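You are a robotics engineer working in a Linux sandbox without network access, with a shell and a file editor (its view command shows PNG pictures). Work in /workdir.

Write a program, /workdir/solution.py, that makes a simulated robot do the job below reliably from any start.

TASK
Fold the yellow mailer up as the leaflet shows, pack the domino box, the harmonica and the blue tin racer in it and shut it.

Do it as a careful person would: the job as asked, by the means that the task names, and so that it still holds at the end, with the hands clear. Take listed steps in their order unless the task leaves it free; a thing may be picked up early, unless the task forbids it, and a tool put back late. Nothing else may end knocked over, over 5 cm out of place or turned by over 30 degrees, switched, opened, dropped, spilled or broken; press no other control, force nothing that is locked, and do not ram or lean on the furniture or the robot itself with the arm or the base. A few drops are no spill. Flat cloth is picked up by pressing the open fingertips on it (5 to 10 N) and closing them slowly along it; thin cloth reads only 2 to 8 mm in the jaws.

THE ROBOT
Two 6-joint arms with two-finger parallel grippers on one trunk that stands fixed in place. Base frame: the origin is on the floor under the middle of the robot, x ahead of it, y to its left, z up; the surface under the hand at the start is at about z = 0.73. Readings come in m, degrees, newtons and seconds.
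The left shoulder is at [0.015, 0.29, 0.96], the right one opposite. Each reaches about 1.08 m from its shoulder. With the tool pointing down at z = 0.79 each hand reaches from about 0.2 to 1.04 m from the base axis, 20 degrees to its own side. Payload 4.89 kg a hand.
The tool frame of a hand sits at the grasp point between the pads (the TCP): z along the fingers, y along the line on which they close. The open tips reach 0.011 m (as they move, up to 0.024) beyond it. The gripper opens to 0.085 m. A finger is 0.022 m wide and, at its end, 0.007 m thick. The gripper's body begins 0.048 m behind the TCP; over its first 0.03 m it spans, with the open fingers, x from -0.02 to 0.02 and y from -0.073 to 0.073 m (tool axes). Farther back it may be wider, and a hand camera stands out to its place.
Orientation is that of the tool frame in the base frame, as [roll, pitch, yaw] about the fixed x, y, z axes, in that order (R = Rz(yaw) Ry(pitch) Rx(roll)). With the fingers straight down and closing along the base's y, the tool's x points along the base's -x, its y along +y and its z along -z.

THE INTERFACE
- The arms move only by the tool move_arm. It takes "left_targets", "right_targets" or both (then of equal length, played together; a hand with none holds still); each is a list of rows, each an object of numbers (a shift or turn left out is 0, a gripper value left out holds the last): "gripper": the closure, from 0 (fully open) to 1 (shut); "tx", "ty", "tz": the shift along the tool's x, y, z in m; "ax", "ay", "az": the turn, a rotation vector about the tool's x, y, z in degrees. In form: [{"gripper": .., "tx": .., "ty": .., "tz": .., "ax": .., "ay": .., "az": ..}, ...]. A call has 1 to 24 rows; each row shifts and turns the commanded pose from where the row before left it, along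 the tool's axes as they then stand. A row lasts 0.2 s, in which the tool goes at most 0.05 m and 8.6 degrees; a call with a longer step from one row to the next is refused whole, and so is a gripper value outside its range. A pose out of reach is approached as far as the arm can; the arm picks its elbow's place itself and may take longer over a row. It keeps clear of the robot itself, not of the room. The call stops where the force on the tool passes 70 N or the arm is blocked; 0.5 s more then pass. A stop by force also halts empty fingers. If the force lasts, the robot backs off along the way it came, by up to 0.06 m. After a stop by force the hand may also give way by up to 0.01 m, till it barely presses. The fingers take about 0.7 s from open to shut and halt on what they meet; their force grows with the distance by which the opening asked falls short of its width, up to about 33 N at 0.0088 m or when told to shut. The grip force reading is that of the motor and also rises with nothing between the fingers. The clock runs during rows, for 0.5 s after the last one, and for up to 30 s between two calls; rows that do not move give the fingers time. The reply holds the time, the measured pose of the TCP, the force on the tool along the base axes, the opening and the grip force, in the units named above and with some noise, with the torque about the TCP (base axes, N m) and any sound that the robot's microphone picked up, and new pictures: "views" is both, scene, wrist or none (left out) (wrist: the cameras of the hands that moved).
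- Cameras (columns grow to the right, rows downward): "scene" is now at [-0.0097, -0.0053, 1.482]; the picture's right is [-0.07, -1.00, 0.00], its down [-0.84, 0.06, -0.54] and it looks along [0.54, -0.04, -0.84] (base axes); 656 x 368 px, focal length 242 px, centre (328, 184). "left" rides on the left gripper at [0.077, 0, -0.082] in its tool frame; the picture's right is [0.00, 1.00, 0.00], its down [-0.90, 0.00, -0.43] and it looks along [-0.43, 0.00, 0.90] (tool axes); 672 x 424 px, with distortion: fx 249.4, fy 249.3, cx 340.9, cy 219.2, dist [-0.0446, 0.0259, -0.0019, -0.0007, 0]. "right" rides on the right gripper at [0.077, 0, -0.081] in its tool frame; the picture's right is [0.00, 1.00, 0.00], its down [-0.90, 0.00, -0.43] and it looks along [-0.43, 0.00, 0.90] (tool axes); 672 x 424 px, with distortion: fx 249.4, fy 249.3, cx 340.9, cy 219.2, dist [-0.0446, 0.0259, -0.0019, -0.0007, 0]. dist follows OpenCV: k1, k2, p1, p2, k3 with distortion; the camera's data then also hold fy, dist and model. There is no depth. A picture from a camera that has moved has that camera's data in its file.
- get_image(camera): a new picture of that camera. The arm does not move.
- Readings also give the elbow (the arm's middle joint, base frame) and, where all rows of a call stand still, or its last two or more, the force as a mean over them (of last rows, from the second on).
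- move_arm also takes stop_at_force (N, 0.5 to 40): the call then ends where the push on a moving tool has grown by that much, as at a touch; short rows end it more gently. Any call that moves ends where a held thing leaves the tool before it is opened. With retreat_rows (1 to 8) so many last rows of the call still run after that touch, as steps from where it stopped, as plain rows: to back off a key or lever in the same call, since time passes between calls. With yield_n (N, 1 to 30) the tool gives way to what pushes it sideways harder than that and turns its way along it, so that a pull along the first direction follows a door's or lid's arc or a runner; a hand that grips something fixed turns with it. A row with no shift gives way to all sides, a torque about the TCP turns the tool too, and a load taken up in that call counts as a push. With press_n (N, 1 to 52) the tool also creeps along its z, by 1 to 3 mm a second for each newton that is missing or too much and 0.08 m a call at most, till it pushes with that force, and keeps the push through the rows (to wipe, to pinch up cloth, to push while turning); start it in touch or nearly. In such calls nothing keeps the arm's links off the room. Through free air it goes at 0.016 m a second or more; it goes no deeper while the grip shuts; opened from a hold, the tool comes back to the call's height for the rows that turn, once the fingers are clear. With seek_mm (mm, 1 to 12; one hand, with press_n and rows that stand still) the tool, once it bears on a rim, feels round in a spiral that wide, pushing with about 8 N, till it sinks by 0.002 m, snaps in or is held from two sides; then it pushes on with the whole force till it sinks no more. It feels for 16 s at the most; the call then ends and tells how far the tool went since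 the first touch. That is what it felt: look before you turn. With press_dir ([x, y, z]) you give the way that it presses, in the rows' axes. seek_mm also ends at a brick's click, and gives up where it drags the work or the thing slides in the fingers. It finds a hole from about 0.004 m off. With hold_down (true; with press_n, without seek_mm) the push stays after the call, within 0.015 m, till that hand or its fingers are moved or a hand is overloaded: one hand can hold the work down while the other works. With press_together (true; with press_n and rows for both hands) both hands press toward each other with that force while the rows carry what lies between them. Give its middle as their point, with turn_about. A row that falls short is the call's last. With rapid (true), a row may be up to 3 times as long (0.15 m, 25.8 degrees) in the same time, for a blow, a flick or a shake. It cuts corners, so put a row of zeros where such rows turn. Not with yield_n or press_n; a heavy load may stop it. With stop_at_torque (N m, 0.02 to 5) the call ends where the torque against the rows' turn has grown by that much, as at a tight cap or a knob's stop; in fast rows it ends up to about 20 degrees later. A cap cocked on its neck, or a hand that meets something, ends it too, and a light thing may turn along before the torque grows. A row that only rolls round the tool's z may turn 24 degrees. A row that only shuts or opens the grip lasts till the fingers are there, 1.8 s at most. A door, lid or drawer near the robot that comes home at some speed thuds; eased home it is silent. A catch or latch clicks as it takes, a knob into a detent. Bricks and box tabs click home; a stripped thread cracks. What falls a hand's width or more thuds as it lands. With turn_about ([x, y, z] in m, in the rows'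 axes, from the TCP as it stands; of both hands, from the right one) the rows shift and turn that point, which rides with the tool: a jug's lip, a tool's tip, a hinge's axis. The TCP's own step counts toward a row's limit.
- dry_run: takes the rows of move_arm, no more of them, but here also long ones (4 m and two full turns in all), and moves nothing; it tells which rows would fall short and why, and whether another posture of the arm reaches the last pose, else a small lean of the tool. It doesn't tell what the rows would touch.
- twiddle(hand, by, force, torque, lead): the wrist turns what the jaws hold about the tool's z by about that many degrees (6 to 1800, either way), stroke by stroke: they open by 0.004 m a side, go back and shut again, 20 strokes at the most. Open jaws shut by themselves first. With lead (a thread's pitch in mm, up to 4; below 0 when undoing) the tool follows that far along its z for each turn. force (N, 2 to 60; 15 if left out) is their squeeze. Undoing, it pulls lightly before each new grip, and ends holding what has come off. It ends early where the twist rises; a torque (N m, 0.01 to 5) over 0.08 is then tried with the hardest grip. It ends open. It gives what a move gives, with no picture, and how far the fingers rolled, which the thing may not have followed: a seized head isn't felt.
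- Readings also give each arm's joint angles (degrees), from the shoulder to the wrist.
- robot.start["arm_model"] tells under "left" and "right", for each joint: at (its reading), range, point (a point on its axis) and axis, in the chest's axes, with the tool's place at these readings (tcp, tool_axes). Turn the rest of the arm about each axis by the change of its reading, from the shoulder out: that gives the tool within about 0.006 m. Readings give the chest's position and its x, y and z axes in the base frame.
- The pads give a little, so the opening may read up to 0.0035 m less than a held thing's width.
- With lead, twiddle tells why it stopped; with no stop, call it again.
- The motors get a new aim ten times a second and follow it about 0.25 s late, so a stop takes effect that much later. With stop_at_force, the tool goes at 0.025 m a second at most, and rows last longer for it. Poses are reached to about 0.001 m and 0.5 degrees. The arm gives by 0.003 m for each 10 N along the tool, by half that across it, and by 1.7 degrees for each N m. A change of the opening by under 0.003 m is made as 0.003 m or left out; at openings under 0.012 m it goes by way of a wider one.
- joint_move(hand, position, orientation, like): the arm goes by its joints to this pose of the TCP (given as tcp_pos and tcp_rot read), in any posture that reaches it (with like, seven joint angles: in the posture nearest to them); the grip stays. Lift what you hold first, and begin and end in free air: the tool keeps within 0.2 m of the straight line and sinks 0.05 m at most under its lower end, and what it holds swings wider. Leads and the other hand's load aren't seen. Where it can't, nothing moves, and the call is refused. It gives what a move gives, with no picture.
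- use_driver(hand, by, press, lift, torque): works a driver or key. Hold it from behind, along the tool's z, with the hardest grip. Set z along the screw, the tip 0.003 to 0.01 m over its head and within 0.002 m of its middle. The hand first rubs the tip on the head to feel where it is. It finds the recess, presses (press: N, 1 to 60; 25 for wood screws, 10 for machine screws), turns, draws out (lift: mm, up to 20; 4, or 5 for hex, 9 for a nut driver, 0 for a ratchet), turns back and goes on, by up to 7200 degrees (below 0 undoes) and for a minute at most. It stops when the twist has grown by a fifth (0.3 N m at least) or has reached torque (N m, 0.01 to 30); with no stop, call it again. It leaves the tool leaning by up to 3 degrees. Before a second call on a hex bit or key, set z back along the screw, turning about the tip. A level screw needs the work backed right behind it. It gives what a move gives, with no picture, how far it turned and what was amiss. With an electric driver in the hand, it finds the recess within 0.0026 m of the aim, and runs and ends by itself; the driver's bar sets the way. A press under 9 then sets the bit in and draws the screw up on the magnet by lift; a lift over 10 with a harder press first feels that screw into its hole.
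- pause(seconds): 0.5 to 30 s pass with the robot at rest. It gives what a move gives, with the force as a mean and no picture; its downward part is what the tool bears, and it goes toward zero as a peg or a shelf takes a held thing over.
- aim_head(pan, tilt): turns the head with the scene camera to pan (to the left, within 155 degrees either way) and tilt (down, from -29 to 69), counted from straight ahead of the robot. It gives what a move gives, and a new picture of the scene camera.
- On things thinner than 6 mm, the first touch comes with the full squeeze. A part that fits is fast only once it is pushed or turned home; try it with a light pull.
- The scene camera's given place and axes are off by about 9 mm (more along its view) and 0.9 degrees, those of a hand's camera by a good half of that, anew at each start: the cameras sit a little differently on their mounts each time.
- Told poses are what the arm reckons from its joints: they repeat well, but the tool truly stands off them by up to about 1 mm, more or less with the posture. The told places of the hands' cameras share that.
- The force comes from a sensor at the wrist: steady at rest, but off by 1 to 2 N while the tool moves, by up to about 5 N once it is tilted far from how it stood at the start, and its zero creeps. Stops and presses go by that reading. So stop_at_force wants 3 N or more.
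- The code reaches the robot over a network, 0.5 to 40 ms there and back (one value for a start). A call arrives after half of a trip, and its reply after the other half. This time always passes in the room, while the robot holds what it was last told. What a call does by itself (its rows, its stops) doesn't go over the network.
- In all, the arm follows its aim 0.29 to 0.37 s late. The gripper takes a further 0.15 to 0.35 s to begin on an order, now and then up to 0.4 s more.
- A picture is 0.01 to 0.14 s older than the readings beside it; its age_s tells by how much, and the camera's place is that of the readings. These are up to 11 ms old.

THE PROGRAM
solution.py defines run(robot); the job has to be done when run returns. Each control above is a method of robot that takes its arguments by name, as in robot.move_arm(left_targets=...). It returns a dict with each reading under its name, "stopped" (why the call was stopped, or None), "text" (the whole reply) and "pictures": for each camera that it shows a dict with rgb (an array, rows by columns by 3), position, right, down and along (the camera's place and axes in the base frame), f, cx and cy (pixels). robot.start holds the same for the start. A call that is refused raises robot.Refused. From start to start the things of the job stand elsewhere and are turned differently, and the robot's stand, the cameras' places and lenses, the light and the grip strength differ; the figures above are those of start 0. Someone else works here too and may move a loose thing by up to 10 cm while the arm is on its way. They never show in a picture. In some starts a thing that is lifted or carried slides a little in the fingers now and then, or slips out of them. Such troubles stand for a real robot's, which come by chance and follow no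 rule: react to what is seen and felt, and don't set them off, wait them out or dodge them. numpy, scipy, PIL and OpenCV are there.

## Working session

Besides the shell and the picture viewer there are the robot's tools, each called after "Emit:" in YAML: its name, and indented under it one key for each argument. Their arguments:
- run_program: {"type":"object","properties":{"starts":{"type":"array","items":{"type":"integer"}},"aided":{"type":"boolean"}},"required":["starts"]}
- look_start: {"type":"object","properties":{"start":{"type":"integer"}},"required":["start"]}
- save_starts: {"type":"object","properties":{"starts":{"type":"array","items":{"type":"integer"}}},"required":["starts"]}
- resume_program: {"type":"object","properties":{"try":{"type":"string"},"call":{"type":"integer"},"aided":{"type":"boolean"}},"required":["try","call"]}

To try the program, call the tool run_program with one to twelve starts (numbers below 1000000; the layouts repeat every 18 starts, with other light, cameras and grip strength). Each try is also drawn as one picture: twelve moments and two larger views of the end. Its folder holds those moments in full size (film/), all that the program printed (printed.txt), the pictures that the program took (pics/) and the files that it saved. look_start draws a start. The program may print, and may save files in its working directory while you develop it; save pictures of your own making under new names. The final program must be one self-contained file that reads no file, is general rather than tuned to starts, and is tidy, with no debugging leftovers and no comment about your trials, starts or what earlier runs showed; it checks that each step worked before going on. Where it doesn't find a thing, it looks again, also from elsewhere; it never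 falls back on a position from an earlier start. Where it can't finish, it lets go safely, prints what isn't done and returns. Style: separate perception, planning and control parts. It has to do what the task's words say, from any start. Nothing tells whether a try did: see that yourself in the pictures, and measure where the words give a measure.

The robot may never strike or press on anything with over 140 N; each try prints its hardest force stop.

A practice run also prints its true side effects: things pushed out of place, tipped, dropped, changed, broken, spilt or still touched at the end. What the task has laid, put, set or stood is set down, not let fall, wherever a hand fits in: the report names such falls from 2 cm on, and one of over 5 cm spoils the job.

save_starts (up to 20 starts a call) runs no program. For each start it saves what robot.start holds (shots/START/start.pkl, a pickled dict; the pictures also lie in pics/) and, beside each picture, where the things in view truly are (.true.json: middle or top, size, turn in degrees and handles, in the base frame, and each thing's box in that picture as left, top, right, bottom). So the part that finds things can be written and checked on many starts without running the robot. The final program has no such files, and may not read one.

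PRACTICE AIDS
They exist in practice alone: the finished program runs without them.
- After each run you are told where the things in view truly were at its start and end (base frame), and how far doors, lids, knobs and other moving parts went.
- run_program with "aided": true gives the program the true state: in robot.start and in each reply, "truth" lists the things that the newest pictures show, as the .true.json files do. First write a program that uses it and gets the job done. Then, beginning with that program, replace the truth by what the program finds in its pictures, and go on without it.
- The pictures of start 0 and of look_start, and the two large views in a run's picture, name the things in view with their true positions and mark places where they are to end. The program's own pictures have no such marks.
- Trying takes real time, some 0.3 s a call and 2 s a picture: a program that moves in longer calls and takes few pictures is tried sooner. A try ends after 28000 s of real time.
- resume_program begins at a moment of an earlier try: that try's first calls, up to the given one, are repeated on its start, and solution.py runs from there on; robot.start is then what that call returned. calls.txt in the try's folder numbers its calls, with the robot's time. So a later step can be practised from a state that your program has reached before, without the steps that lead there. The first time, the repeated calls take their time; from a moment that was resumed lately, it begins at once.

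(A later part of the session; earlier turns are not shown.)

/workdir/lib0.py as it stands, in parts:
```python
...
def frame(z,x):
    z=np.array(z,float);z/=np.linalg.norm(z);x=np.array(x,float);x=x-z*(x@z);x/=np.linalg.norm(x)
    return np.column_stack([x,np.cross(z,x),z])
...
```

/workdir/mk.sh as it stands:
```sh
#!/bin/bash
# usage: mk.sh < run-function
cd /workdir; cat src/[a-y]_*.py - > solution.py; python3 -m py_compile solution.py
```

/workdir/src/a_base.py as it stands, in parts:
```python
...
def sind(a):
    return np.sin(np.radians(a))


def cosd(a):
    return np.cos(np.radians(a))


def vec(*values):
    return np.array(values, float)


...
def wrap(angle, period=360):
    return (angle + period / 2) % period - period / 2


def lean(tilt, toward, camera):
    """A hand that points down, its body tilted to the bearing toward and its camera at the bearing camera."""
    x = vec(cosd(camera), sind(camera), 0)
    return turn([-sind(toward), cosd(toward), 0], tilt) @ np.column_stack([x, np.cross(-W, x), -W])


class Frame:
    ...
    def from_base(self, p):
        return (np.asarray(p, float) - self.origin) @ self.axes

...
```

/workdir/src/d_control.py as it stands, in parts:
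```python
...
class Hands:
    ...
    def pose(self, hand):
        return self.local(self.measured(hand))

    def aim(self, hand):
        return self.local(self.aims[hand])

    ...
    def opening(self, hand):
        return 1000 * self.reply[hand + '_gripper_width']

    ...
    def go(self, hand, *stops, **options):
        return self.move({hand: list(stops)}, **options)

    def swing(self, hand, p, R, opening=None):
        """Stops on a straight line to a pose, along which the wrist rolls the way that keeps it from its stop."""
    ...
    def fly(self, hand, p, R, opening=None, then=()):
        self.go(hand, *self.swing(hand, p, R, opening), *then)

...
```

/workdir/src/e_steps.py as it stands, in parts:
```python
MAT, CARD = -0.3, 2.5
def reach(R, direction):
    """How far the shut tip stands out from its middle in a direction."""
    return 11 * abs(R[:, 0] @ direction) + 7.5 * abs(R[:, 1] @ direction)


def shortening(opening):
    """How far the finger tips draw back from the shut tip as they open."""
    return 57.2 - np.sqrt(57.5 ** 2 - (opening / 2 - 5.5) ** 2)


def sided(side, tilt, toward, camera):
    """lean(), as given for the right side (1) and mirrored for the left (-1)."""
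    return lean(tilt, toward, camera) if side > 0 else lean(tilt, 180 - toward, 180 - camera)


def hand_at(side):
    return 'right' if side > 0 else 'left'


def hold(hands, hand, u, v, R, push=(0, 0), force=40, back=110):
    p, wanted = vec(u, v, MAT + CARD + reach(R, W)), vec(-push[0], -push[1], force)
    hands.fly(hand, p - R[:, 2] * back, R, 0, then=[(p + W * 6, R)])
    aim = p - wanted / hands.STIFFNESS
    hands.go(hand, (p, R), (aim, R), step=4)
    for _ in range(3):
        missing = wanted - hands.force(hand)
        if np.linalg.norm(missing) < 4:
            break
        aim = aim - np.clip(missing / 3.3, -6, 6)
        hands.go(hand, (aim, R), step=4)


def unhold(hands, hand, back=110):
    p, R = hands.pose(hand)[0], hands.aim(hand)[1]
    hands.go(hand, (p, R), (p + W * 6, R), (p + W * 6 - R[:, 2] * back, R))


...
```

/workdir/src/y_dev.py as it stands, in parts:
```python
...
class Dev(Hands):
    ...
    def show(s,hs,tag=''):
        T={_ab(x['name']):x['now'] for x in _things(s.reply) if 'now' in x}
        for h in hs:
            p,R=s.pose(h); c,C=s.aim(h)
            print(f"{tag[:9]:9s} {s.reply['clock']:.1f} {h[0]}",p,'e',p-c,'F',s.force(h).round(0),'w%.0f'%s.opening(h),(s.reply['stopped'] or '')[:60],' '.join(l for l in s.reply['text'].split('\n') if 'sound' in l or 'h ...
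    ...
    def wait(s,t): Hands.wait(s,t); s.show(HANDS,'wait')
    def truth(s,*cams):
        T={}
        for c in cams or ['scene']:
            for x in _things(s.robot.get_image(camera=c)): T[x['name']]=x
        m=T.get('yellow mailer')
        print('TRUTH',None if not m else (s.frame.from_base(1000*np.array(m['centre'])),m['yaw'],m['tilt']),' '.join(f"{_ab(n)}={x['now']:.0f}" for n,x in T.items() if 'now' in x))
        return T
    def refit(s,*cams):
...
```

View /workdir/tmp/a.png

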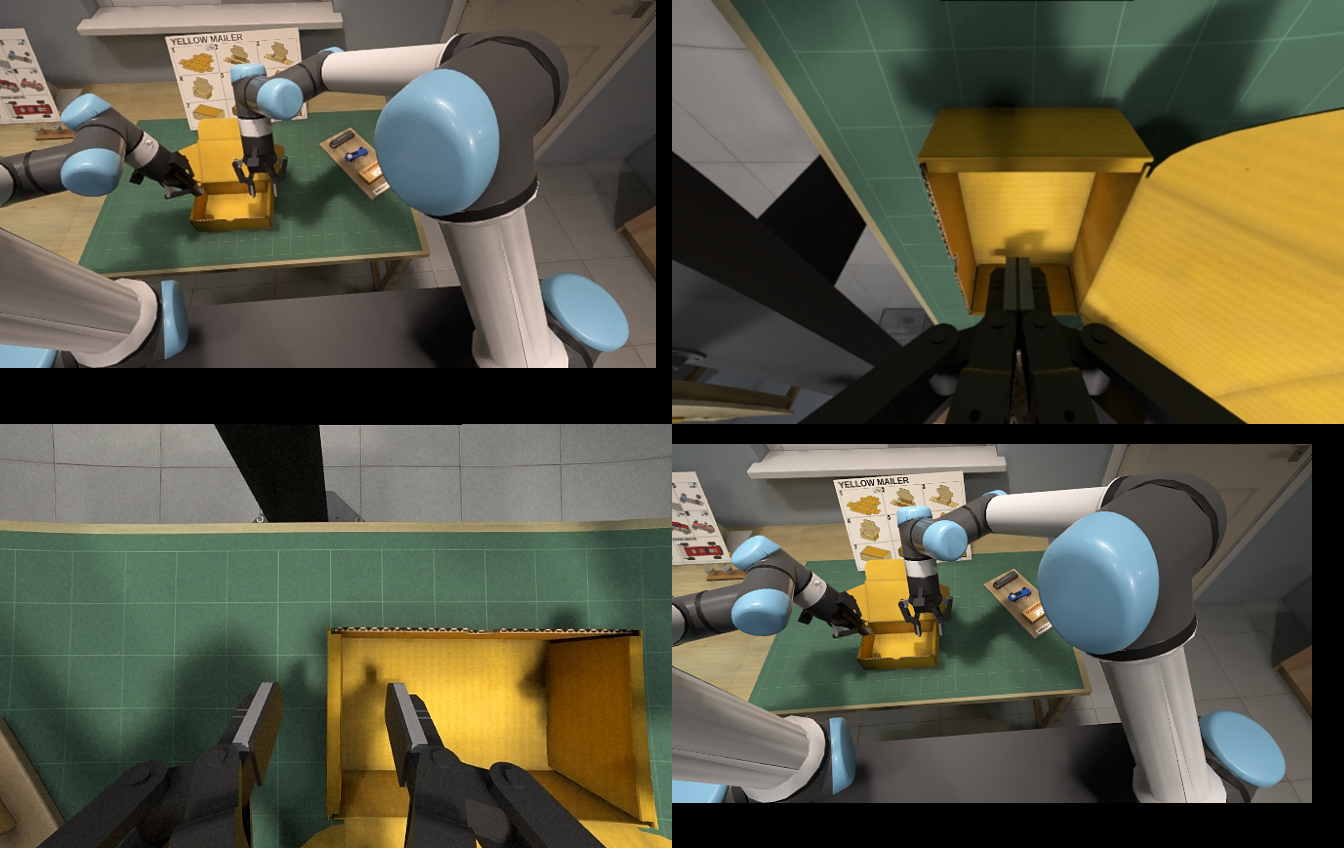

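```bash
cd /workdir && python3 - <<'E'
s=open('src/e_steps.py').read()
s=s.replace("def hold(hands, hand, u, v, R, push=(0, 0), force=40, back=110):\n    p, wanted = vec(u, v, MAT + CARD + reach(R, W))","def hold(hands, hand, u, v, R, push=(0, 0), force=40, back=110, level=MAT + CARD):\n    p, wanted = vec(u, v, level + reach(R, W))")
open('src/e_steps.py','w').write(s)
open('src/f_close.py','w').write('''

RIM = 67.3


def grip(hands, hand, opening, rows=3):
    hands.go(hand, (*hands.aim(hand), opening), *[hands.aim(hand)] * (rows - 1))


def pick(hands, hand, p, bearing, width):
    camera = -90 + wrap(bearing + 90, 180)
    R, p = lean(0, 0, camera), p + W * (6 - shortening(width))
    hands.fly(hand, p + W * 90, R, min(width + 26, 85))
    hands.go(hand, (p, R), step=25)
    grip(hands, hand, 0)
    hands.go(hand, (p + W * 20, R), (p + W * 105, R), step=20, carrying=True)
    return hands.opening(hand)


def place(hands, hand, u, tilt, width):
    R = lean(tilt, 180, -90)
    p = vec(u, 4, MAT + CARD + width / 2 * abs(sind(tilt))) - R[:, 2] * (6 - shortening(width))
    hands.go(hand, *hands.swing(hand, p - R[:, 2] * 105, R), (p - R[:, 2] * 10, R), step=25, carrying=True)
    hands.go(hand, (p + R[:, 2] * 4, R), step=2, stop_at_force=4, carrying=True)
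    grip(hands, hand, width + 8)
    p = hands.aim(hand)[0]
    hands.go(hand, (p - R[:, 2] * 25, R), (p - R[:, 2] * 110, R), step=20)


def lid_axes(angle):
    """The directions along the lid and out of its inner face, for its angle from lying back flat."""
    return vec(0, cosd(angle), sind(angle)), vec(0, -sind(angle), cosd(angle))


HINGE = vec(0, 61.5, 66)


def clamp(hands, side):
    hold(hands, hand_at(side), 106 * side, -35, sided(side, 40, -65, 0), force=30, level=RIM)


def wing(hands, side, lid):
    hand, (along, inward) = hand_at(side), lid_axes(lid)

    def at(a, back=0):
        out, face = U * side * cosd(a) + inward * sind(a), inward * cosd(a) - U * side * sind(a)
        z = -(out * cosd(28) + along * sind(28))
        x = out * sind(28) - along * cosd(28)
        return HINGE + U * 92 * side + along * 66 + out * 28 - z * back, np.column_stack([x, np.cross(z, x), z])

    hands.fly(hand, *at(0, 90), 60, then=[at(0, 40)])
    hands.go(hand, at(0), step=20)
    grip(hands, hand, 0)
    hands.go(hand, *map(at, range(6, 60, 6)))
    hands.go(hand, *map(at, range(60, 120, 7)))
    hands.go(hand, *map(at, range(120, 149, 7)), views='both')
    hands.wait(6)
    hands.go(hand, *map(at, range(140, 87, -7)))
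    grip(hands, hand, 40)
    hands.go(hand, at(91, 70))
''')
E
./mk.sh <<'E'
@guard
def run(h):
    h.refit('scene','left','right'); h.quiet=False
    h.fly('left',(-260,-20,200),lean(0,0,-120))
    for name,u,tilt in (('harmonica',-56,-15),('blue tin racer',55,15),('domino box',-2.5,0)):
        h.fly('right',(380,130,200),lean(0,0,-90))
        x=h.truth('scene','right')[name]
        p=h.frame.from_base(1000*np.array(x['centre'])); p[2]=8
        w=pick(h,'right',p,x['yaw']-h.frame.yaw,x['size'][1]*1000)
        h.robot.get_image(camera='right')
        place(h,'right',u,tilt,x['size'][1]*1000)
    h.fly('right',(0,-10,170),lean(0,0,-90))
    T=h.refit('scene','right')
    for n in ('harmonica','blue tin racer','domino box'): print(n,h.frame.from_base(1000*np.array(T[n]['centre'])),T[n]['yaw'],T[n]['tilt'])
    h.fly('right',(260,-20,200),lean(0,0,-90))
    h.watch=['l','rlw','llw','tf']
    clamp(h,-1); wing(h,1,45)
    h.refit('scene','right')
E
```

```text
(no output)
```

Emit:
resume_program:
  try: "runs/029_start14"
  call: 187
  aided: true

```text
start 14: the program ran to its end; ended at 403 s after 29 calls; force stops 1, the hardest at 86 N; side effects: toy box right roll is still touched; racer is still touched; picture: runs/030_start14/film.png
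truly, at the start (base frame, m): yellow mailer middle [0.44, 0.213, 0.731], turned -91.0 degrees; domino box middle [0.547, -0.209, 0.748], turned -55.0 degrees; yellow mailer inside top [0.444, 0.213, 0.733], turned -91.0 degrees; harmonica middle [0.692, -0.12, 0.748], turned -54.0 degrees; blue tin racer middle [0.624, -0.162, 0.748], turned -64.0 degrees; posting board middle [0.607, -0.173, 0.734], turned -58.0 degrees; yellow mailer right inner wall middle [0.438, 0.005, 0.731], turned to 0.0 degrees (shut 90.0, open 0.0); yellow mailer left lid wing middle [0.628, 0.327, 0.731], turned to 0.0 degrees (shut 90.0, open 0.0); yellow mailer lid middle [0.626, 0.211, 0.731], turned to -0.0 degrees (shut 90.0, open 0.0); yellow mailer tuck flap middle [0.715, 0.21, 0.731], turned to -0.0 degrees (shut 90.0, open 0.0); yellow mailer left back ear middle [0.534, 0.339, 0.731], turned to 0.0 degrees (shut 90.0, open 0.0); yellow mailer back wall middle [0.534, 0.212, 0.731], turned to -0.0 degrees (shut 90.0, open 0.0); yellow mailer right wall top middle [0.438, 0.041, 0.731], turned to 0.0 degrees (shut 90.0, open 0.0); mailer leaflet middle [0.902, 0.213, 0.863], turned -85.0 degrees; yellow mailer right back ear middle [0.531, 0.084, 0.731], turned to 0.0 degrees (shut 90.0, open 0.0); yellow mailer right lid wing middle [0.626, 0.094, 0.731], turned to 0.0 degrees (shut 90.0, open 0.0)
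truly, at the end (base frame, m): yellow mailer middle [0.443, 0.258, 0.732], turned -77.0 degrees; domino box middle [0.547, -0.209, 0.748], turned -55.0 degrees; yellow mailer inside top [0.447, 0.259, 0.733], turned -77.0 degrees; harmonica middle [0.448, 0.266, 0.744], turned 1.0 degrees; blue tin racer middle [0.448, 0.174, 0.801], turned -1.0 degrees; yellow mailer right wall top middle [0.466, 0.16, 0.796], turned to 94.9 degrees (shut 90.0, open 0.0); yellow mailer right inner wall middle [0.465, 0.163, 0.764], turned to 85.5 degrees (shut 90.0, open 0.0); yellow mailer right outer wall middle [0.467, 0.157, 0.764], turned to 89.6 degrees (shut 90.0, open 0.0); yellow mailer right front ear middle [0.432, 0.153, 0.763], turned to 89.5 degrees (shut 90.0, open 0.0); yellow mailer right back ear middle [0.499, 0.168, 0.763], turned to 89.5 degrees (shut 90.0, open 0.0); yellow mailer front wall middle [0.383, 0.244, 0.764], turned to 89.4 degrees (shut 90.0, open 0.0); yellow mailer back wall middle [0.504, 0.272, 0.764], turned to 89.2 degrees (shut 90.0, open 0.0); yellow mailer right lid wing middle [0.574, 0.168, 0.838], turned to -1.2 degrees (shut 90.0, open 0.0); yellow mailer lid middle [0.547, 0.281, 0.838], turned to -45.8 degrees (shut 90.0, open 0.0); yellow mailer left lid wing middle [0.521, 0.395, 0.839], turned to 0.3 degrees (shut 90.0, open 0.0); yellow mailer left wall top middle [0.421, 0.356, 0.797], turned to 87.0 degrees (shut 90.0, open 0.0)
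truly, parts that move: yellow mailer right inner wall turns from 90 (shut) to 0 (open) degrees: 0 at the start, 0 to 137.7 on the way, 85.5 at the end; yellow mailer left lid wing turns from 90 (shut) to 0 (open) degrees: 0 at the start, 0 to 0.3 on the way, 0.3 at the end; yellow mailer lid turns from 90 (shut) to 0 (open) degrees: -0 at the start, -45.8 to -0 on the way, -45.8 at the end; yellow mailer tuck flap turns from 90 (shut) to 0 (open) degrees: -0 at the start, -0 to 4.8 on the way, 4.7 at the end; yellow mailer left back ear turns from 90 (shut) to 0 (open) degrees: 0 at the start, 0 to 89.5 on the way, 89.5 at the end; yellow mailer back wall turns from 90 (shut) to 0 (open) degrees: -0 at the start, -0 to 89.2 on the way, 89.2 at the end; yellow mailer right wall top turns from 90 (shut) to 0 (open) degrees: 0 at the start, -3 to 94.9 on the way, 94.9 at the end; yellow mailer right back ear turns from 90 (shut) to 0 (open) degrees: 0 at the start, 0 to 90.9 on the way, 89.5 at the end
TRUTH (array([-216.,  443.,    1.]), -91.0, 0) rwt=90 lwt=87 row=90 rfe=90 liw=92 low=90 lfe=90 rbe=90 rlw=-1 llw=0 fw=89 riw=90 lbe=90
run       364.3 l [-259.9  -18.7  200.2] e [0.1 1.3 0.2] F [ 0. -0. -1.] w0   
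run       367.4 r [379.1 128.5 200.1] e [-0.9 -1.5  0.1] F [-0. -1. -0.] w50   
TRUTH (array([0. , 0.4, 1. ]), -91.0, 0) llw=0 lwt=87 low=90 lfe=90 liw=92 lbe=90 rlw=-1 l=-44 tf=5 fw=89 bw=89 rwt=90
pick      369.5 r [332.5 253.4 103.6] e [ 0.3 -1.  -0.1] F [ 1. -1.  0.] w55   
pick      370.9 r [332.3 252.6  13. ] e [ 0.1 -1.8 -0.7] F [ 1. -1.  0.] w55   
grip      372.7 r [332.2 252.6  13.1] e [-0.  -1.8 -0.6] F [ 1. -1.  1.] w28   
pick      374.5 r [332.2 253.  119.1] e [-0.  -1.4  0.4] F [ 0. -0. -1.] w28   
place     380.9 r [-52.    3.3  21.1] e [-0.  -0.7  0.2] F [-0. -2.  1.] w28   
place     383.1 r [-55.7   3.3  12. ] e [0. 0. 0.] F [-0. -1.  1.] w28 stopped in row 7 (right hand): the force on the tool changed  
grip      384.7 r [-54.8   3.1  12.1] e [ 0.9 -0.2  0.1] F [ 0. -2.  1.] w36   
place     386.7 r [-26.5   3.8 117.8] e [ 0.7  0.6 -0.4] F [ 0. -1. -0.] w36   
run       389.5 r [379.5 131.4 199.8] e [-0.5  1.4 -0.2] F [ 1. -1. -1.] w36   
TRUTH (array([-46. ,  -0.3,   1. ]), -78.0, 0) llw=0 lwt=87 low=90 liw=92 l=-45 tf=5 bw=89 fw=89 rwt=90 rlw=-1
pick      391.8 r [376.  188.5 102.7] e [ 0.8  1.4 -0.2] F [ 0. -1.  0.] w62   
pick      393.4 r [375.  187.8  12.6] e [-0.2  0.8 -0.3] F [ 0. -1.  0.] w62   
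grip      395.4 r [375.  187.9  12.7] e [-0.2  0.9 -0.2] F [ 0. -0.  0.] w24   
pick      397.2 r [375.3 188.  118.1] e [0.1 1.  0.2] F [ 0. -1. -1.] w24   
place     402.7 r [44.8  6.8 63.4] e [0. 0. 0.] F [-2. -0.  5.] w24 stopped in row 24 (right hand): the force on the tool passed  
FAILED a hand was stopped: stopped in row 24 (right hand): the force on the tool passed its limit at 86 N (the readings are from after the stop); the commanded pose is now the measured one
TRUTH (array([-42. ,   0.7,   2. ]), -77.0, 0) rwt=95 riw=86 row=90 rfe=90 rbe=90 fw=89 bw=89 rlw=-1 l=-46 llw=0 lwt=87
```

```bash
cd /workdir && python3 - <<'E'
s=open('src/f_close.py').read()
s=s.replace("""    hands.go(hand, *hands.swing(hand, p - R[:, 2] * 105, R), (p - R[:, 2] * 10, R), step=25, carrying=True)
    hands.go(hand, (p + R[:, 2] * 4, R), step=2, stop_at_force=4, carrying=True)
""","""    above = p - R[:, 2] * 88
    hands.go(hand, *hands.swing(hand, vec(225, 0, 110), lean(0, 0, -90)), (above, R), step=30, carrying=True)
    hands.go(hand, (p + R[:, 2] * 4, R), step=5, stop_at_force=4, carrying=True)
""")
open('src/f_close.py','w').write(s)
E
./mk.sh <<'E'
@guard
def run(h):
    h.refit('scene','left','right'); h.quiet=True
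    h.fly('left',(-260,-20,200),lean(0,0,-120))
    for name,u,tilt,w in (('harmonica',-56,-15,28),('blue tin racer',56,12,24),('domino box',-2,0,50)):
        h.fly('right',(230,0,200),lean(0,0,-90))
        h.fly('right',(380,130,200),lean(0,0,-90))
        x=h.refit('scene','right')[name]
        p=h.frame.from_base(1000*np.array(x['centre'])); p[2]=8
        w=pick(h,'right',p,x['yaw']-h.frame.yaw,w)
        h.robot.get_image(camera='right')
        place(h,'right',u,tilt,w); h.show(['right'])
    h.fly('right',(0,-10,170),lean(0,0,-90))
    T=h.refit('scene','right')
    for n in ('harmonica','blue tin racer','domino box'): print(n,h.frame.from_base(1000*np.array(T[n]['centre'])),T[n]['yaw'],T[n]['tilt'])
    h.fly('right',(260,-20,200),lean(0,0,-90))
    h.watch=['l','rlw','llw','tf']; h.quiet=False
    clamp(h,-1); wing(h,1,45)
    h.refit('scene','right')
E
```

```text
(no output)
```

Emit:
resume_program:
  try: "runs/029_start14"
  call: 187
  aided: true

```text
start 14: the program ran to its end; ended at 376 s after 15 calls; force stops 0; side effects: harmonica was dropped, not set down; harmonica was let fall 5 cm into its place; picture: runs/031_start14/film.png
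truly, at the start (base frame, m): yellow mailer middle [0.44, 0.213, 0.731], turned -91.0 degrees; domino box middle [0.547, -0.209, 0.748], turned -55.0 degrees; yellow mailer inside top [0.444, 0.213, 0.733], turned -91.0 degrees; harmonica middle [0.692, -0.12, 0.748], turned -54.0 degrees; blue tin racer middle [0.624, -0.162, 0.748], turned -64.0 degrees; posting board middle [0.607, -0.173, 0.734], turned -58.0 degrees; yellow mailer right inner wall middle [0.438, 0.005, 0.731], turned to 0.0 degrees (shut 90.0, open 0.0); yellow mailer left lid wing middle [0.628, 0.327, 0.731], turned to 0.0 degrees (shut 90.0, open 0.0); yellow mailer lid middle [0.626, 0.211, 0.731], turned to -0.0 degrees (shut 90.0, open 0.0); yellow mailer tuck flap middle [0.715, 0.21, 0.731], turned to -0.0 degrees (shut 90.0, open 0.0); yellow mailer left back ear middle [0.534, 0.339, 0.731], turned to 0.0 degrees (shut 90.0, open 0.0); yellow mailer back wall middle [0.534, 0.212, 0.731], turned to -0.0 degrees (shut 90.0, open 0.0); yellow mailer right wall top middle [0.438, 0.041, 0.731], turned to 0.0 degrees (shut 90.0, open 0.0); mailer leaflet middle [0.902, 0.213, 0.863], turned -85.0 degrees; yellow mailer right back ear middle [0.531, 0.084, 0.731], turned to 0.0 degrees (shut 90.0, open 0.0); yellow mailer right lid wing middle [0.626, 0.094, 0.731], turned to 0.0 degrees (shut 90.0, open 0.0)
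truly, at the end (base frame, m): yellow mailer middle [0.443, 0.216, 0.731], turned -91.0 degrees; domino box middle [0.547, -0.209, 0.748], turned -55.0 degrees; yellow mailer inside top [0.447, 0.216, 0.733], turned -91.0 degrees; harmonica middle [0.69, -0.122, 0.748], turned -54.0 degrees; blue tin racer middle [0.624, -0.162, 0.748], turned -64.0 degrees; posting board middle [0.607, -0.173, 0.734], turned -58.0 degrees; yellow mailer left lid wing middle [0.55, 0.331, 0.84], turned to 0.3 degrees (shut 90.0, open 0.0); yellow mailer left wall top middle [0.444, 0.316, 0.797], turned to 87.1 degrees (shut 90.0, open 0.0); yellow mailer left outer wall middle [0.444, 0.319, 0.764], turned to 89.6 degrees (shut 90.0, open 0.0); yellow mailer left inner wall middle [0.444, 0.312, 0.765], turned to 92.3 degrees (shut 90.0, open 0.0); yellow mailer right lid wing middle [0.547, 0.098, 0.839], turned to -1.2 degrees (shut 90.0, open 0.0); yellow mailer lid middle [0.548, 0.214, 0.839], turned to -44.1 degrees (shut 90.0, open 0.0); yellow mailer tuck flap middle [0.609, 0.213, 0.903], turned to 4.8 degrees (shut 90.0, open 0.0); yellow mailer front wall middle [0.381, 0.217, 0.764], turned to 89.4 degrees (shut 90.0, open 0.0); yellow mailer back wall middle [0.505, 0.215, 0.764], turned to 89.2 degrees (shut 90.0, open 0.0); yellow mailer right back ear middle [0.476, 0.115, 0.763], turned to 89.5 degrees (shut 90.0, open 0.0)
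truly, parts that move: yellow mailer right inner wall turns from 90 (shut) to 0 (open) degrees: 0 at the start, 0 to 89.5 on the way, 89.5 at the end; yellow mailer left lid wing turns from 90 (shut) to 0 (open) degrees: 0 at the start, 0 to 0.3 on the way, 0.3 at the end; yellow mailer lid turns from 90 (shut) to 0 (open) degrees: -0 at the start, -44.1 to -0 on the way, -44.1 at the end; yellow mailer tuck flap turns from 90 (shut) to 0 (open) degrees: -0 at the start, -0 to 4.8 on the way, 4.8 at the end; yellow mailer left back ear turns from 90 (shut) to 0 (open) degrees: 0 at the start, 0 to 89.5 on the way, 89.5 at the end; yellow mailer back wall turns from 90 (shut) to 0 (open) degrees: -0 at the start, -0 to 89.2 on the way, 89.2 at the end; yellow mailer right wall top turns from 90 (shut) to 0 (open) degrees: 0 at the start, 0 to 89.9 on the way, 89.9 at the end; yellow mailer right back ear turns from 90 (shut) to 0 (open) degrees: 0 at the start, 0 to 89.5 on the way, 89.5 at the end
TRUTH (array([-216.,  443.,    1.]), -91.0, 0) rwt=90 lwt=87 riw=90 row=90 liw=92 low=90 rlw=-1 llw=0 fw=89 l=-44 bw=89 rfe=90 rbe=90 lfe=90 lbe=90
TRUTH (array([-0. ,  0.4,  1. ]), -91.0, 0) llw=0 lwt=87 low=90 lfe=90 liw=92 lbe=90 rlw=-1 l=-44 tf=5 fw=89 bw=89 rwt=90
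pick      375.9 r [332.4 252.9 118.7] e [0. 0. 0.] F [ 1. -1. -0.] w0 stopped in row 6 (right hand): the held thing left the tool;  
FAILED the thing slipped from the fingers
TRUTH (array([-0.1,  0.4,  1. ]), -91.0, 0) llw=0 lwt=87 low=90 liw=92 rlw=-1 l=-44 tf=5 fw=89 bw=89 rbe=90
```

```bash
cd /workdir && ./mk.sh <<'E'
@guard
def run(h):
    h.refit('scene','left','right'); h.quiet=True
    h.fly('left',(-260,-20,200),lean(0,0,-120))
    for name,u,tilt,w0 in (('harmonica',-56,-15,28),('blue tin racer',56,12,24),('domino box',-2,0,50)):
      for k in range(4):
        if h.pose('right')[0][0]<150: h.fly('right',(230,0,200),lean(0,0,-90))
        h.fly('right',(380,130,200),lean(0,0,-90))
        x=h.refit('scene','right')[name]
        p=h.frame.from_base(1000*np.array(x['centre'])); p[2]=8
        try:
            w=pick(h,'right',p,x['yaw']-h.frame.yaw,w0)
            h.robot.get_image(camera='right')
            place(h,'right',u,tilt,w); h.show(['right']); break
        except Slipped: pass
    h.fly('right',(0,-10,170),lean(0,0,-90))
    T=h.refit('scene','right')
    for n in ('harmonica','blue tin racer','domino box'): print(n,h.frame.from_base(1000*np.array(T[n]['centre'])),T[n]['yaw'],T[n]['tilt'])
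    h.fly('right',(260,-20,200),lean(0,0,-90))
    h.watch=['l','rlw','llw','tf']; h.quiet=False
    clamp(h,-1); wing(h,1,45)
    h.refit('scene','right')
E
```

```text
(no output)
```

Emit:
resume_program:
  try: "runs/029_start14"
  call: 187
  aided: true

```text
start 14: the program ran to its end; ended at 447 s after 52 calls; force stops 0; side effects: none; picture: runs/032_start14/film.png
truly, at the start (base frame, m): yellow mailer middle [0.44, 0.213, 0.731], turned -91.0 degrees; domino box middle [0.547, -0.209, 0.748], turned -55.0 degrees; yellow mailer inside top [0.444, 0.213, 0.733], turned -91.0 degrees; harmonica middle [0.692, -0.12, 0.748], turned -54.0 degrees; blue tin racer middle [0.624, -0.162, 0.748], turned -64.0 degrees; posting board middle [0.607, -0.173, 0.734], turned -58.0 degrees; yellow mailer right inner wall middle [0.438, 0.005, 0.731], turned to 0.0 degrees (shut 90.0, open 0.0); yellow mailer left lid wing middle [0.628, 0.327, 0.731], turned to 0.0 degrees (shut 90.0, open 0.0); yellow mailer lid middle [0.626, 0.211, 0.731], turned to -0.0 degrees (shut 90.0, open 0.0); yellow mailer tuck flap middle [0.715, 0.21, 0.731], turned to -0.0 degrees (shut 90.0, open 0.0); yellow mailer left back ear middle [0.534, 0.339, 0.731], turned to 0.0 degrees (shut 90.0, open 0.0); yellow mailer back wall middle [0.534, 0.212, 0.731], turned to -0.0 degrees (shut 90.0, open 0.0); yellow mailer right wall top middle [0.438, 0.041, 0.731], turned to 0.0 degrees (shut 90.0, open 0.0); mailer leaflet middle [0.902, 0.213, 0.863], turned -85.0 degrees; yellow mailer right back ear middle [0.531, 0.084, 0.731], turned to 0.0 degrees (shut 90.0, open 0.0); yellow mailer right lid wing middle [0.626, 0.094, 0.731], turned to 0.0 degrees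 (shut 90.0, open 0.0)
truly, at the end (base frame, m): yellow mailer middle [0.443, 0.216, 0.731], turned -91.0 degrees; domino box middle [0.446, 0.217, 0.743], turned -1.0 degrees; yellow mailer inside top [0.447, 0.216, 0.733], turned -91.0 degrees; harmonica middle [0.448, 0.273, 0.743], turned 1.0 degrees; blue tin racer middle [0.446, 0.163, 0.743], turned -1.0 degrees; yellow mailer left wall top middle [0.444, 0.316, 0.797], turned to 87.1 degrees (shut 90.0, open 0.0); yellow mailer left outer wall middle [0.444, 0.319, 0.764], turned to 89.6 degrees (shut 90.0, open 0.0); yellow mailer left inner wall middle [0.444, 0.312, 0.765], turned to 92.3 degrees (shut 90.0, open 0.0); yellow mailer left back ear middle [0.479, 0.315, 0.763], turned to 89.5 degrees (shut 90.0, open 0.0); yellow mailer left lid wing middle [0.55, 0.331, 0.84], turned to 0.3 degrees (shut 90.0, open 0.0); yellow mailer right lid wing middle [0.547, 0.098, 0.839], turned to -1.2 degrees (shut 90.0, open 0.0); yellow mailer right wall top middle [0.441, 0.116, 0.797], turned to 89.9 degrees (shut 90.0, open 0.0); yellow mailer front wall middle [0.381, 0.217, 0.764], turned to 89.4 degrees (shut 90.0, open 0.0); yellow mailer right outer wall middle [0.441, 0.112, 0.764], turned to 89.6 degrees (shut 90.0, open 0.0); yellow mailer right inner wall middle [0.441, 0.119, 0.765], turned to 89.5 degrees (shut 90.0, open 0.0); yellow mailer lid middle [0.548, 0.214, 0.839], turned to -44.1 degrees (shut 90.0, open 0.0)
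truly, parts that move: yellow mailer right inner wall turns from 90 (shut) to 0 (open) degrees: 0 at the start, 0 to 89.5 on the way, 89.5 at the end; yellow mailer left lid wing turns from 90 (shut) to 0 (open) degrees: 0 at the start, 0 to 0.3 on the way, 0.3 at the end; yellow mailer lid turns from 90 (shut) to 0 (open) degrees: -0 at the start, -44.1 to -0 on the way, -44.1 at the end; yellow mailer tuck flap turns from 90 (shut) to 0 (open) degrees: -0 at the start, -0 to 4.8 on the way, 4.8 at the end; yellow mailer left back ear turns from 90 (shut) to 0 (open) degrees: 0 at the start, 0 to 89.5 on the way, 89.5 at the end; yellow mailer back wall turns from 90 (shut) to 0 (open) degrees: -0 at the start, -0 to 89.2 on the way, 89.2 at the end; yellow mailer right wall top turns from 90 (shut) to 0 (open) degrees: 0 at the start, 0 to 89.9 on the way, 89.9 at the end; yellow mailer right back ear turns from 90 (shut) to 0 (open) degrees: 0 at the start, 0 to 89.5 on the way, 89.5 at the end
TRUTH (array([-216.,  443.,    1.]), -91.0, 0) rwt=90 lwt=87 riw=90 row=90 liw=92 low=90 rlw=-1 llw=0 fw=89 l=-44 bw=89 rfe=90 rbe=90 lfe=90 lbe=90
TRUTH (array([-0. ,  0.4,  1. ]), -91.0, 0) llw=0 lwt=87 low=90 lfe=90 liw=92 lbe=90 rlw=-1 l=-44 tf=5 fw=89 bw=89 rwt=90
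          390.4 r [-25.3   3.3 118.2] e [ 0.6 -0.8  0.2] F [ 0. -1. -0.] w36   
TRUTH (array([-0.1,  0.4,  1. ]), -91.0, 0) llw=0 lwt=87 low=90 liw=92 rlw=-1 l=-44 tf=5 fw=89 bw=89 rwt=90
          415.4 r [ 30.1   2.2 120.6] e [-0.2 -0.7 -1. ] F [ 0. -0. -0.] w32   
TRUTH (array([-0.1,  0.4,  1. ]), -91.0, 0) llw=0 lwt=87 low=90 liw=92 rlw=-1 l=-44 tf=5 fw=89 bw=89 rwt=90
          439.8 r [ -0.9   2.9 116.8] e [-0.  -0.5  0.1] F [ 1. -1. -0.] w58   
TRUTH (array([-0.1,  0.4,  1. ]), -91.0, 0) l=-44 lwt=87 rwt=90 fw=89 bw=89 tf=5 llw=0 rlw=-1 liw=92 riw=90 low=90
harmonica [-57.1   4.5  13. ] 1.0 0
blue tin racer [52.9  4.2 13. ] -1.0 0
domino box [-1.1  3.4 13. ] -1.0 0
hold      446.7 l [-172.1  -75.9  171.2] e [0. 0. 0.] F [ 1. -0.  1.] w0   rlw=-1 llw=0
FAILED the left hand fell short
TRUTH (array([-0.1,  0.4,  1. ]), -91.0, 0) lwt=87 lfe=90 low=90 liw=92 llw=0 rlw=-1 rwt=90 fw=89 row=90 rfe=90 riw=90 lbe=90 l=-44
```

```bash
cd /workdir && python3 - <<'E'
s=open('src/f_close.py').read()
s=s.replace("hold(hands, hand_at(side), 106 * side, -35, sided(side, 40, -65, 0), force=30, level=RIM)","hold(hands, hand_at(side), 108 * side, -25, sided(side, 20, 0, 0), push=(-4 * side, 0), force=28, level=RIM - 5)")
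s+='''

def tuck_flap(hands, lid):
    def at(a, back=0):
        out = lid_axes(lid + a)[0]
        return HINGE + lid_axes(lid)[0] * 119.7 + out * (31 + back) - U * 20, lean(lid + a - 90, -90, 180)

    hands.fly('left', *at(5, 75), 60, then=[at(5)])
    grip(hands, 'left', 0)
    hands.go('left', *map(at, range(12, 104, 7)), views='both')
    hands.wait(3)
    hands.go('left', *map(at, range(96, 60, -7)))
    grip(hands, 'left', 40)
    hands.go('left', at(61, 65))


def lower_lid(hands, lid):
    R = lean(58, 155, 155 + 90)

    def at(a, gap=0):
        along, inward = lid_axes(a)
        return HINGE + along * 100 - inward * (CARD / 2 + reach(R, inward) + gap) - U * 70, R

    p = at(lid, 25)[0]
    hands.fly('left', p - R[:, 2] * 90, R, 0, then=[(p, R)])
    for a in range(int(lid), 140, 30):
        hands.go('left', *map(at, range(a, min(a + 30, 149), 6)), step=14)
'''
open('src/f_close.py','w').write(s)
E
grep -n get_image runs/032_start14/calls.txt | tail -6; tail -8 runs/032_start14/calls.txt
./mk.sh <<'E'
@guard
def run(h):
    h.refit('scene','left','right')
    h.watch=['l','rlw','llw','tf']; h.quiet=False
    clamp(h,-1); wing(h,1,45)
    h.refit('scene','right')
    unhold(h,'left'); clamp(h,1); wing(h,-1,45)
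    h.refit('scene','left')
E
```

```text
226:226 425.8 s get_image
232:232 440.8 s get_image
233:233 440.8 s get_image
237:237 446.7 s get_image
238:238 446.7 s get_image
239:239 446.7 s get_image
232 440.8 s get_image
233 440.8 s get_image
234 443.6 s move_arm
235 445.7 s move_arm
236 446.7 s move_arm
237 446.7 s get_image
238 446.7 s get_image
239 446.7 s get_image
```

```bash
cd /workdir; ls; cat mk.sh last.sh; wc -l src/*; cat src/a_base.py src/d_control.py
```

```text
__pycache__
last.sh
lib0.py
lib1.py
mk.sh
pics
runs
shots
solution.py
src
start0
tmp
#!/bin/bash
# usage: mk.sh < run-function
cd /workdir; cat src/[a-y]_*.py - > solution.py; python3 -m py_compile solution.py
#!/bin/bash
cat $(ls -d /workdir/runs/* | sort -V | tail -1)/printed.txt | cut -c1-${2:-170} | head -${1:-200}
  120 src/a_base.py
  122 src/d_control.py
  213 src/e_steps.py
   88 src/f_close.py
   48 src/y_dev.py
  591 total
"""Folds a roll-end mailer, packs three things in it and shuts it.

Lengths are in mm and angles in degrees. The mailer's frame has its origin on the table under the middle of the
box's floor, U to the right, V toward the lid and W up. A hand's pose is that of the tip of its shut fingers.
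"""
import re

import cv2
import numpy as np
from scipy.optimize import least_squares
from scipy.spatial.transform import Rotation

U, V, W = np.eye(3)
HANDS = ('left', 'right')
TABLE = 730.0
TIP = 24.0


class Failed(Exception):
    """A step did not come off."""


class Slipped(Failed):
    """A carried thing has left the fingers."""


# ---------------------------------------------------------------- geometry

def sind(a):
    return np.sin(np.radians(a))


def cosd(a):
    return np.cos(np.radians(a))


def vec(*values):
    return np.array(values, float)


def unit(v):
    return np.asarray(v, float) / np.linalg.norm(v)


def turn(axis, angle):
    return Rotation.from_rotvec(np.asarray(axis, float) * angle, degrees=True).as_matrix()


def turn_between(a, b):
    """The rotation vector, in the axes of a, that takes orientation a to b."""
    return Rotation.from_matrix(a.T @ b).as_rotvec(degrees=True)


def wrap(angle, period=360):
    return (angle + period / 2) % period - period / 2


def lean(tilt, toward, camera):
    """A hand that points down, its body tilted to the bearing toward and its camera at the bearing camera."""
    x = vec(cosd(camera), sind(camera), 0)
    return turn([-sind(toward), cosd(toward), 0], tilt) @ np.column_stack([x, np.cross(-W, x), -W])


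class Frame:
    """An upright frame on the table."""

    def __init__(self, x, y, yaw, z=TABLE):
        self.origin, self.yaw, self.axes = vec(x, y, z), yaw, turn(W, yaw)

    def to_base(self, p):
        return np.asarray(p, float) @ self.axes.T + self.origin

    def from_base(self, p):
        return (np.asarray(p, float) - self.origin) @ self.axes

    def moved(self, du, dv, dyaw=0.0, dw=0.0):
        x, y, z = self.to_base([du, dv, dw])
        return Frame(x, y, self.yaw + dyaw, z)


class Arm:
    """The kinematics of one arm, in the base frame."""
    JOINTS = [0, 1, 3, 4, 5, 6]

    def __init__(self, start, hand):
        model = start['arm_model'][hand]
        chest, axes = np.array(start['chest position']), np.array(start['chest axes'])
        self.zero = np.array(model['at'])[self.JOINTS]
        self.range = np.array(model['range'])[self.JOINTS]
        self.points = 1000 * (chest + np.array(model['point'])[self.JOINTS] @ axes)
        self.axes = np.array(model['axis'])[self.JOINTS] @ axes
        self.tool = Rotation.from_euler('xyz', start[hand + '_tcp_rot'], degrees=True).as_matrix()
        self.tip = 1000 * np.array(start[hand + '_tcp_pos']) + self.tool[:, 2] * TIP

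    def forward(self, q):
        """The tip's pose, and the joints' points and axes."""
        turns = Rotation.from_rotvec(self.axes * (q - self.zero)[:, None], degrees=True).as_matrix()
        R, shift, points, axes = np.eye(3), np.zeros(3), [], []
        for point, axis, joint in zip(self.points, self.axes, turns):
            points.append(R @ point + shift)
            axes.append(R @ axis)
            R = R @ joint
            shift = points[-1] - R @ point
        return R @ self.tip + shift, R @ self.tool, np.array(points), np.array(axes)

    def solve(self, p, R, q):
        """The joint angles for a pose that lie nearest to q, or None."""
        for _ in range(25):
            tip, tool, points, axes = self.forward(q)
            error = np.r_[p - tip, 300 * Rotation.from_matrix(R @ tool.T).as_rotvec()]
            if np.linalg.norm(error) < 1:
                return q
            J = np.vstack([np.cross(axes, tip - points).T, 300 * axes.T])
            step = np.degrees(J.T @ np.linalg.solve(J @ J.T + 100 * np.eye(6), error))
            q = q + step / max(1, np.abs(step).max() / 30)
        return None

    def margin(self, q):
        """How far the joints are from their stops, a straight elbow and a straight wrist."""
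        return min((q - self.range[:, 0]).min(), (self.range[:, 1] - q).min(), q[2] - 12, abs(wrap(q[4], 180)) - 10)


# ---------------------------------------------------------------- control

class Hands:
    """Moves the two hands through poses given in the mailer's frame."""
    STIFFNESS = 2.9

    def __init__(self, robot):
        self.robot, self.reply = robot, robot.start
        self.frame = Frame(0, 0, -90)
        self.aims = {hand: self.measured(hand) for hand in HANDS}

    def measured(self, hand):
        R = Rotation.from_euler('xyz', self.reply[hand + '_tcp_rot'], degrees=True).as_matrix()
        return 1000 * np.array(self.reply[hand + '_tcp_pos']) + R[:, 2] * TIP, R

    def local(self, pose):
        return self.frame.from_base(pose[0]), self.frame.axes.T @ pose[1]

    def pose(self, hand):
        return self.local(self.measured(hand))

    def aim(self, hand):
        return self.local(self.aims[hand])

    def force(self, hand):
        return np.array(self.reply[hand + '_contact_force']) @ self.frame.axes

    def opening(self, hand):
        return 1000 * self.reply[hand + '_gripper_width']

    def cut(self, paths, step, angle):
        """Cuts paths of equally many (point, orientation[, opening]) into short steps in the base frame."""
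        steps = {hand: [(*self.aims[hand], None)] for hand in paths}
        for stops in zip(*paths.values()):
            legs = {}
            for hand, (p, R, *opening) in zip(paths, stops):
                start, start_R, last = steps[hand][-1]
                legs[hand] = (start, start_R, self.frame.to_base(p) - start, turn_between(start_R, self.frame.axes @ R),
                              opening[0] if opening else last)
            count = max(max(np.linalg.norm(leg[2]) / step, np.linalg.norm(leg[3]) / angle) for leg in legs.values())
            count = max(1, int(np.ceil(count - 1e-6)))
            for hand, (p, R, shift, twist, opening) in legs.items():
                steps[hand] += [(p + shift * k / count, R @ turn(twist, k / count), opening) for k in range(1, count + 1)]
        return {hand: steps[hand][1:] for hand in steps}

    def rows(self, hand, steps):
        (p, R), rows = self.aims[hand], []
        for new_p, new_R, opening in steps:
            shift = R.T @ (new_p - new_R[:, 2] * TIP - p + R[:, 2] * TIP) / 1000
            rows.append(dict(zip(('tx', 'ty', 'tz', 'ax', 'ay', 'az'), map(float, (*shift, *turn_between(R, new_R))))))
            if opening is not None:
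                rows[-1]['gripper'] = float(np.clip(1 - opening / 85, 0, 1))
            p, R = new_p, new_R
        return rows

    def play(self, steps, **options):
        try:
            self.reply = self.robot.move_arm(**{hand + '_targets': self.rows(hand, steps[hand]) for hand in steps}, **options)
        except self.robot.Refused as refusal:
            raise Failed(f'a move was refused: {refusal}')
        self.aims.update({hand: steps[hand][-1][:2] for hand in steps})
        if self.reply['stopped']:
            self.aims = {hand: self.measured(hand) for hand in HANDS}
        return self.reply['stopped']

    def move(self, paths, step=44.0, angle=8.5, carrying=False, **options):
        """Plays the paths, a dict by hand. Tells whether a touch that was asked for ended them."""
        steps, resting = self.cut(paths, step, angle), {hand: self.aim(hand) for hand in HANDS if hand not in paths}
        while all(steps.values()):
            stopped = self.play({hand: steps[hand][:24] for hand in steps}, **options)
            if stopped and 'left the tool' in stopped:
                if carrying:
                    raise Slipped('the thing slipped from the fingers')
                row = int(re.search(r'row (\d+)', stopped).group(1))
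                rest = {hand: [(*self.local(s), *([] if s[2] is None else s[2:])) for s in steps[hand][row - 1:]]
                        for hand in steps}
                for hand in resting:
                    self.go(hand, resting[hand], step=5)
                return self.move(rest, step, angle, **options)
            if stopped and 'stop_at_force' in options:
                return True
            if stopped:
                raise Failed(f'a hand was stopped: {stopped}')
            steps = {hand: steps[hand][24:] for hand in steps}
            for hand in filter(self.lags, steps):
                self.play({hand: [(*self.aims[hand], None)] * 2})
                if self.lags(hand):
                    self.aims[hand] = self.measured(hand)
                    raise Failed(f'the {hand} hand fell short')
        return False

    def lags(self, hand):
        (p, R), (aim, aim_R), load = self.measured(hand), self.aims[hand], np.linalg.norm(self.force(hand))
        return np.linalg.norm(p - aim) > 5 + load / 1.5 or np.linalg.norm(turn_between(R, aim_R)) > 3 + load / 8

    def go(self, hand, *stops, **options):
        return self.move({hand: list(stops)}, **options)

    def swing(self, hand, p, R, opening=None):
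        """Stops on a straight line to a pose, along which the wrist rolls the way that keeps it from its stop."""
        start, start_R = self.aim(hand)
        shoulder = self.frame.from_base([60, 420 if hand == 'left' else -420, 0])

        def split(point, axes):
            axis = np.cross(-W, axes[:, 2])
            tilt = axis / max(np.linalg.norm(axis), 1e-9) * np.degrees(np.arccos(np.clip(-axes[2, 2], -1, 1)))
            x, home = turn(tilt, -1) @ axes[:, 0], shoulder - point
            home = np.degrees(np.arctan2(home[1], home[0]))
            return np.r_[point, tilt, home + wrap(np.degrees(np.arctan2(x[1], x[0])) - home)]

        a, b = split(start, start_R), split(np.asarray(p, float), R)
        count = int(max(np.linalg.norm(b[:3] - a[:3]) / 43, np.linalg.norm(b[3:] - a[3:]) / 8.2)) + 1
        extra = () if opening is None else (opening,)
        return [(x[:3], turn(x[3:6], 1) @ lean(0, 0, x[6]), *extra) for x in np.linspace(a, b, count + 1)[1:]]

    def fly(self, hand, p, R, opening=None, then=()):
        self.go(hand, *self.swing(hand, p, R, opening), *then)

    def wait(self, seconds):
        self.reply = self.robot.pause(seconds=seconds)
```

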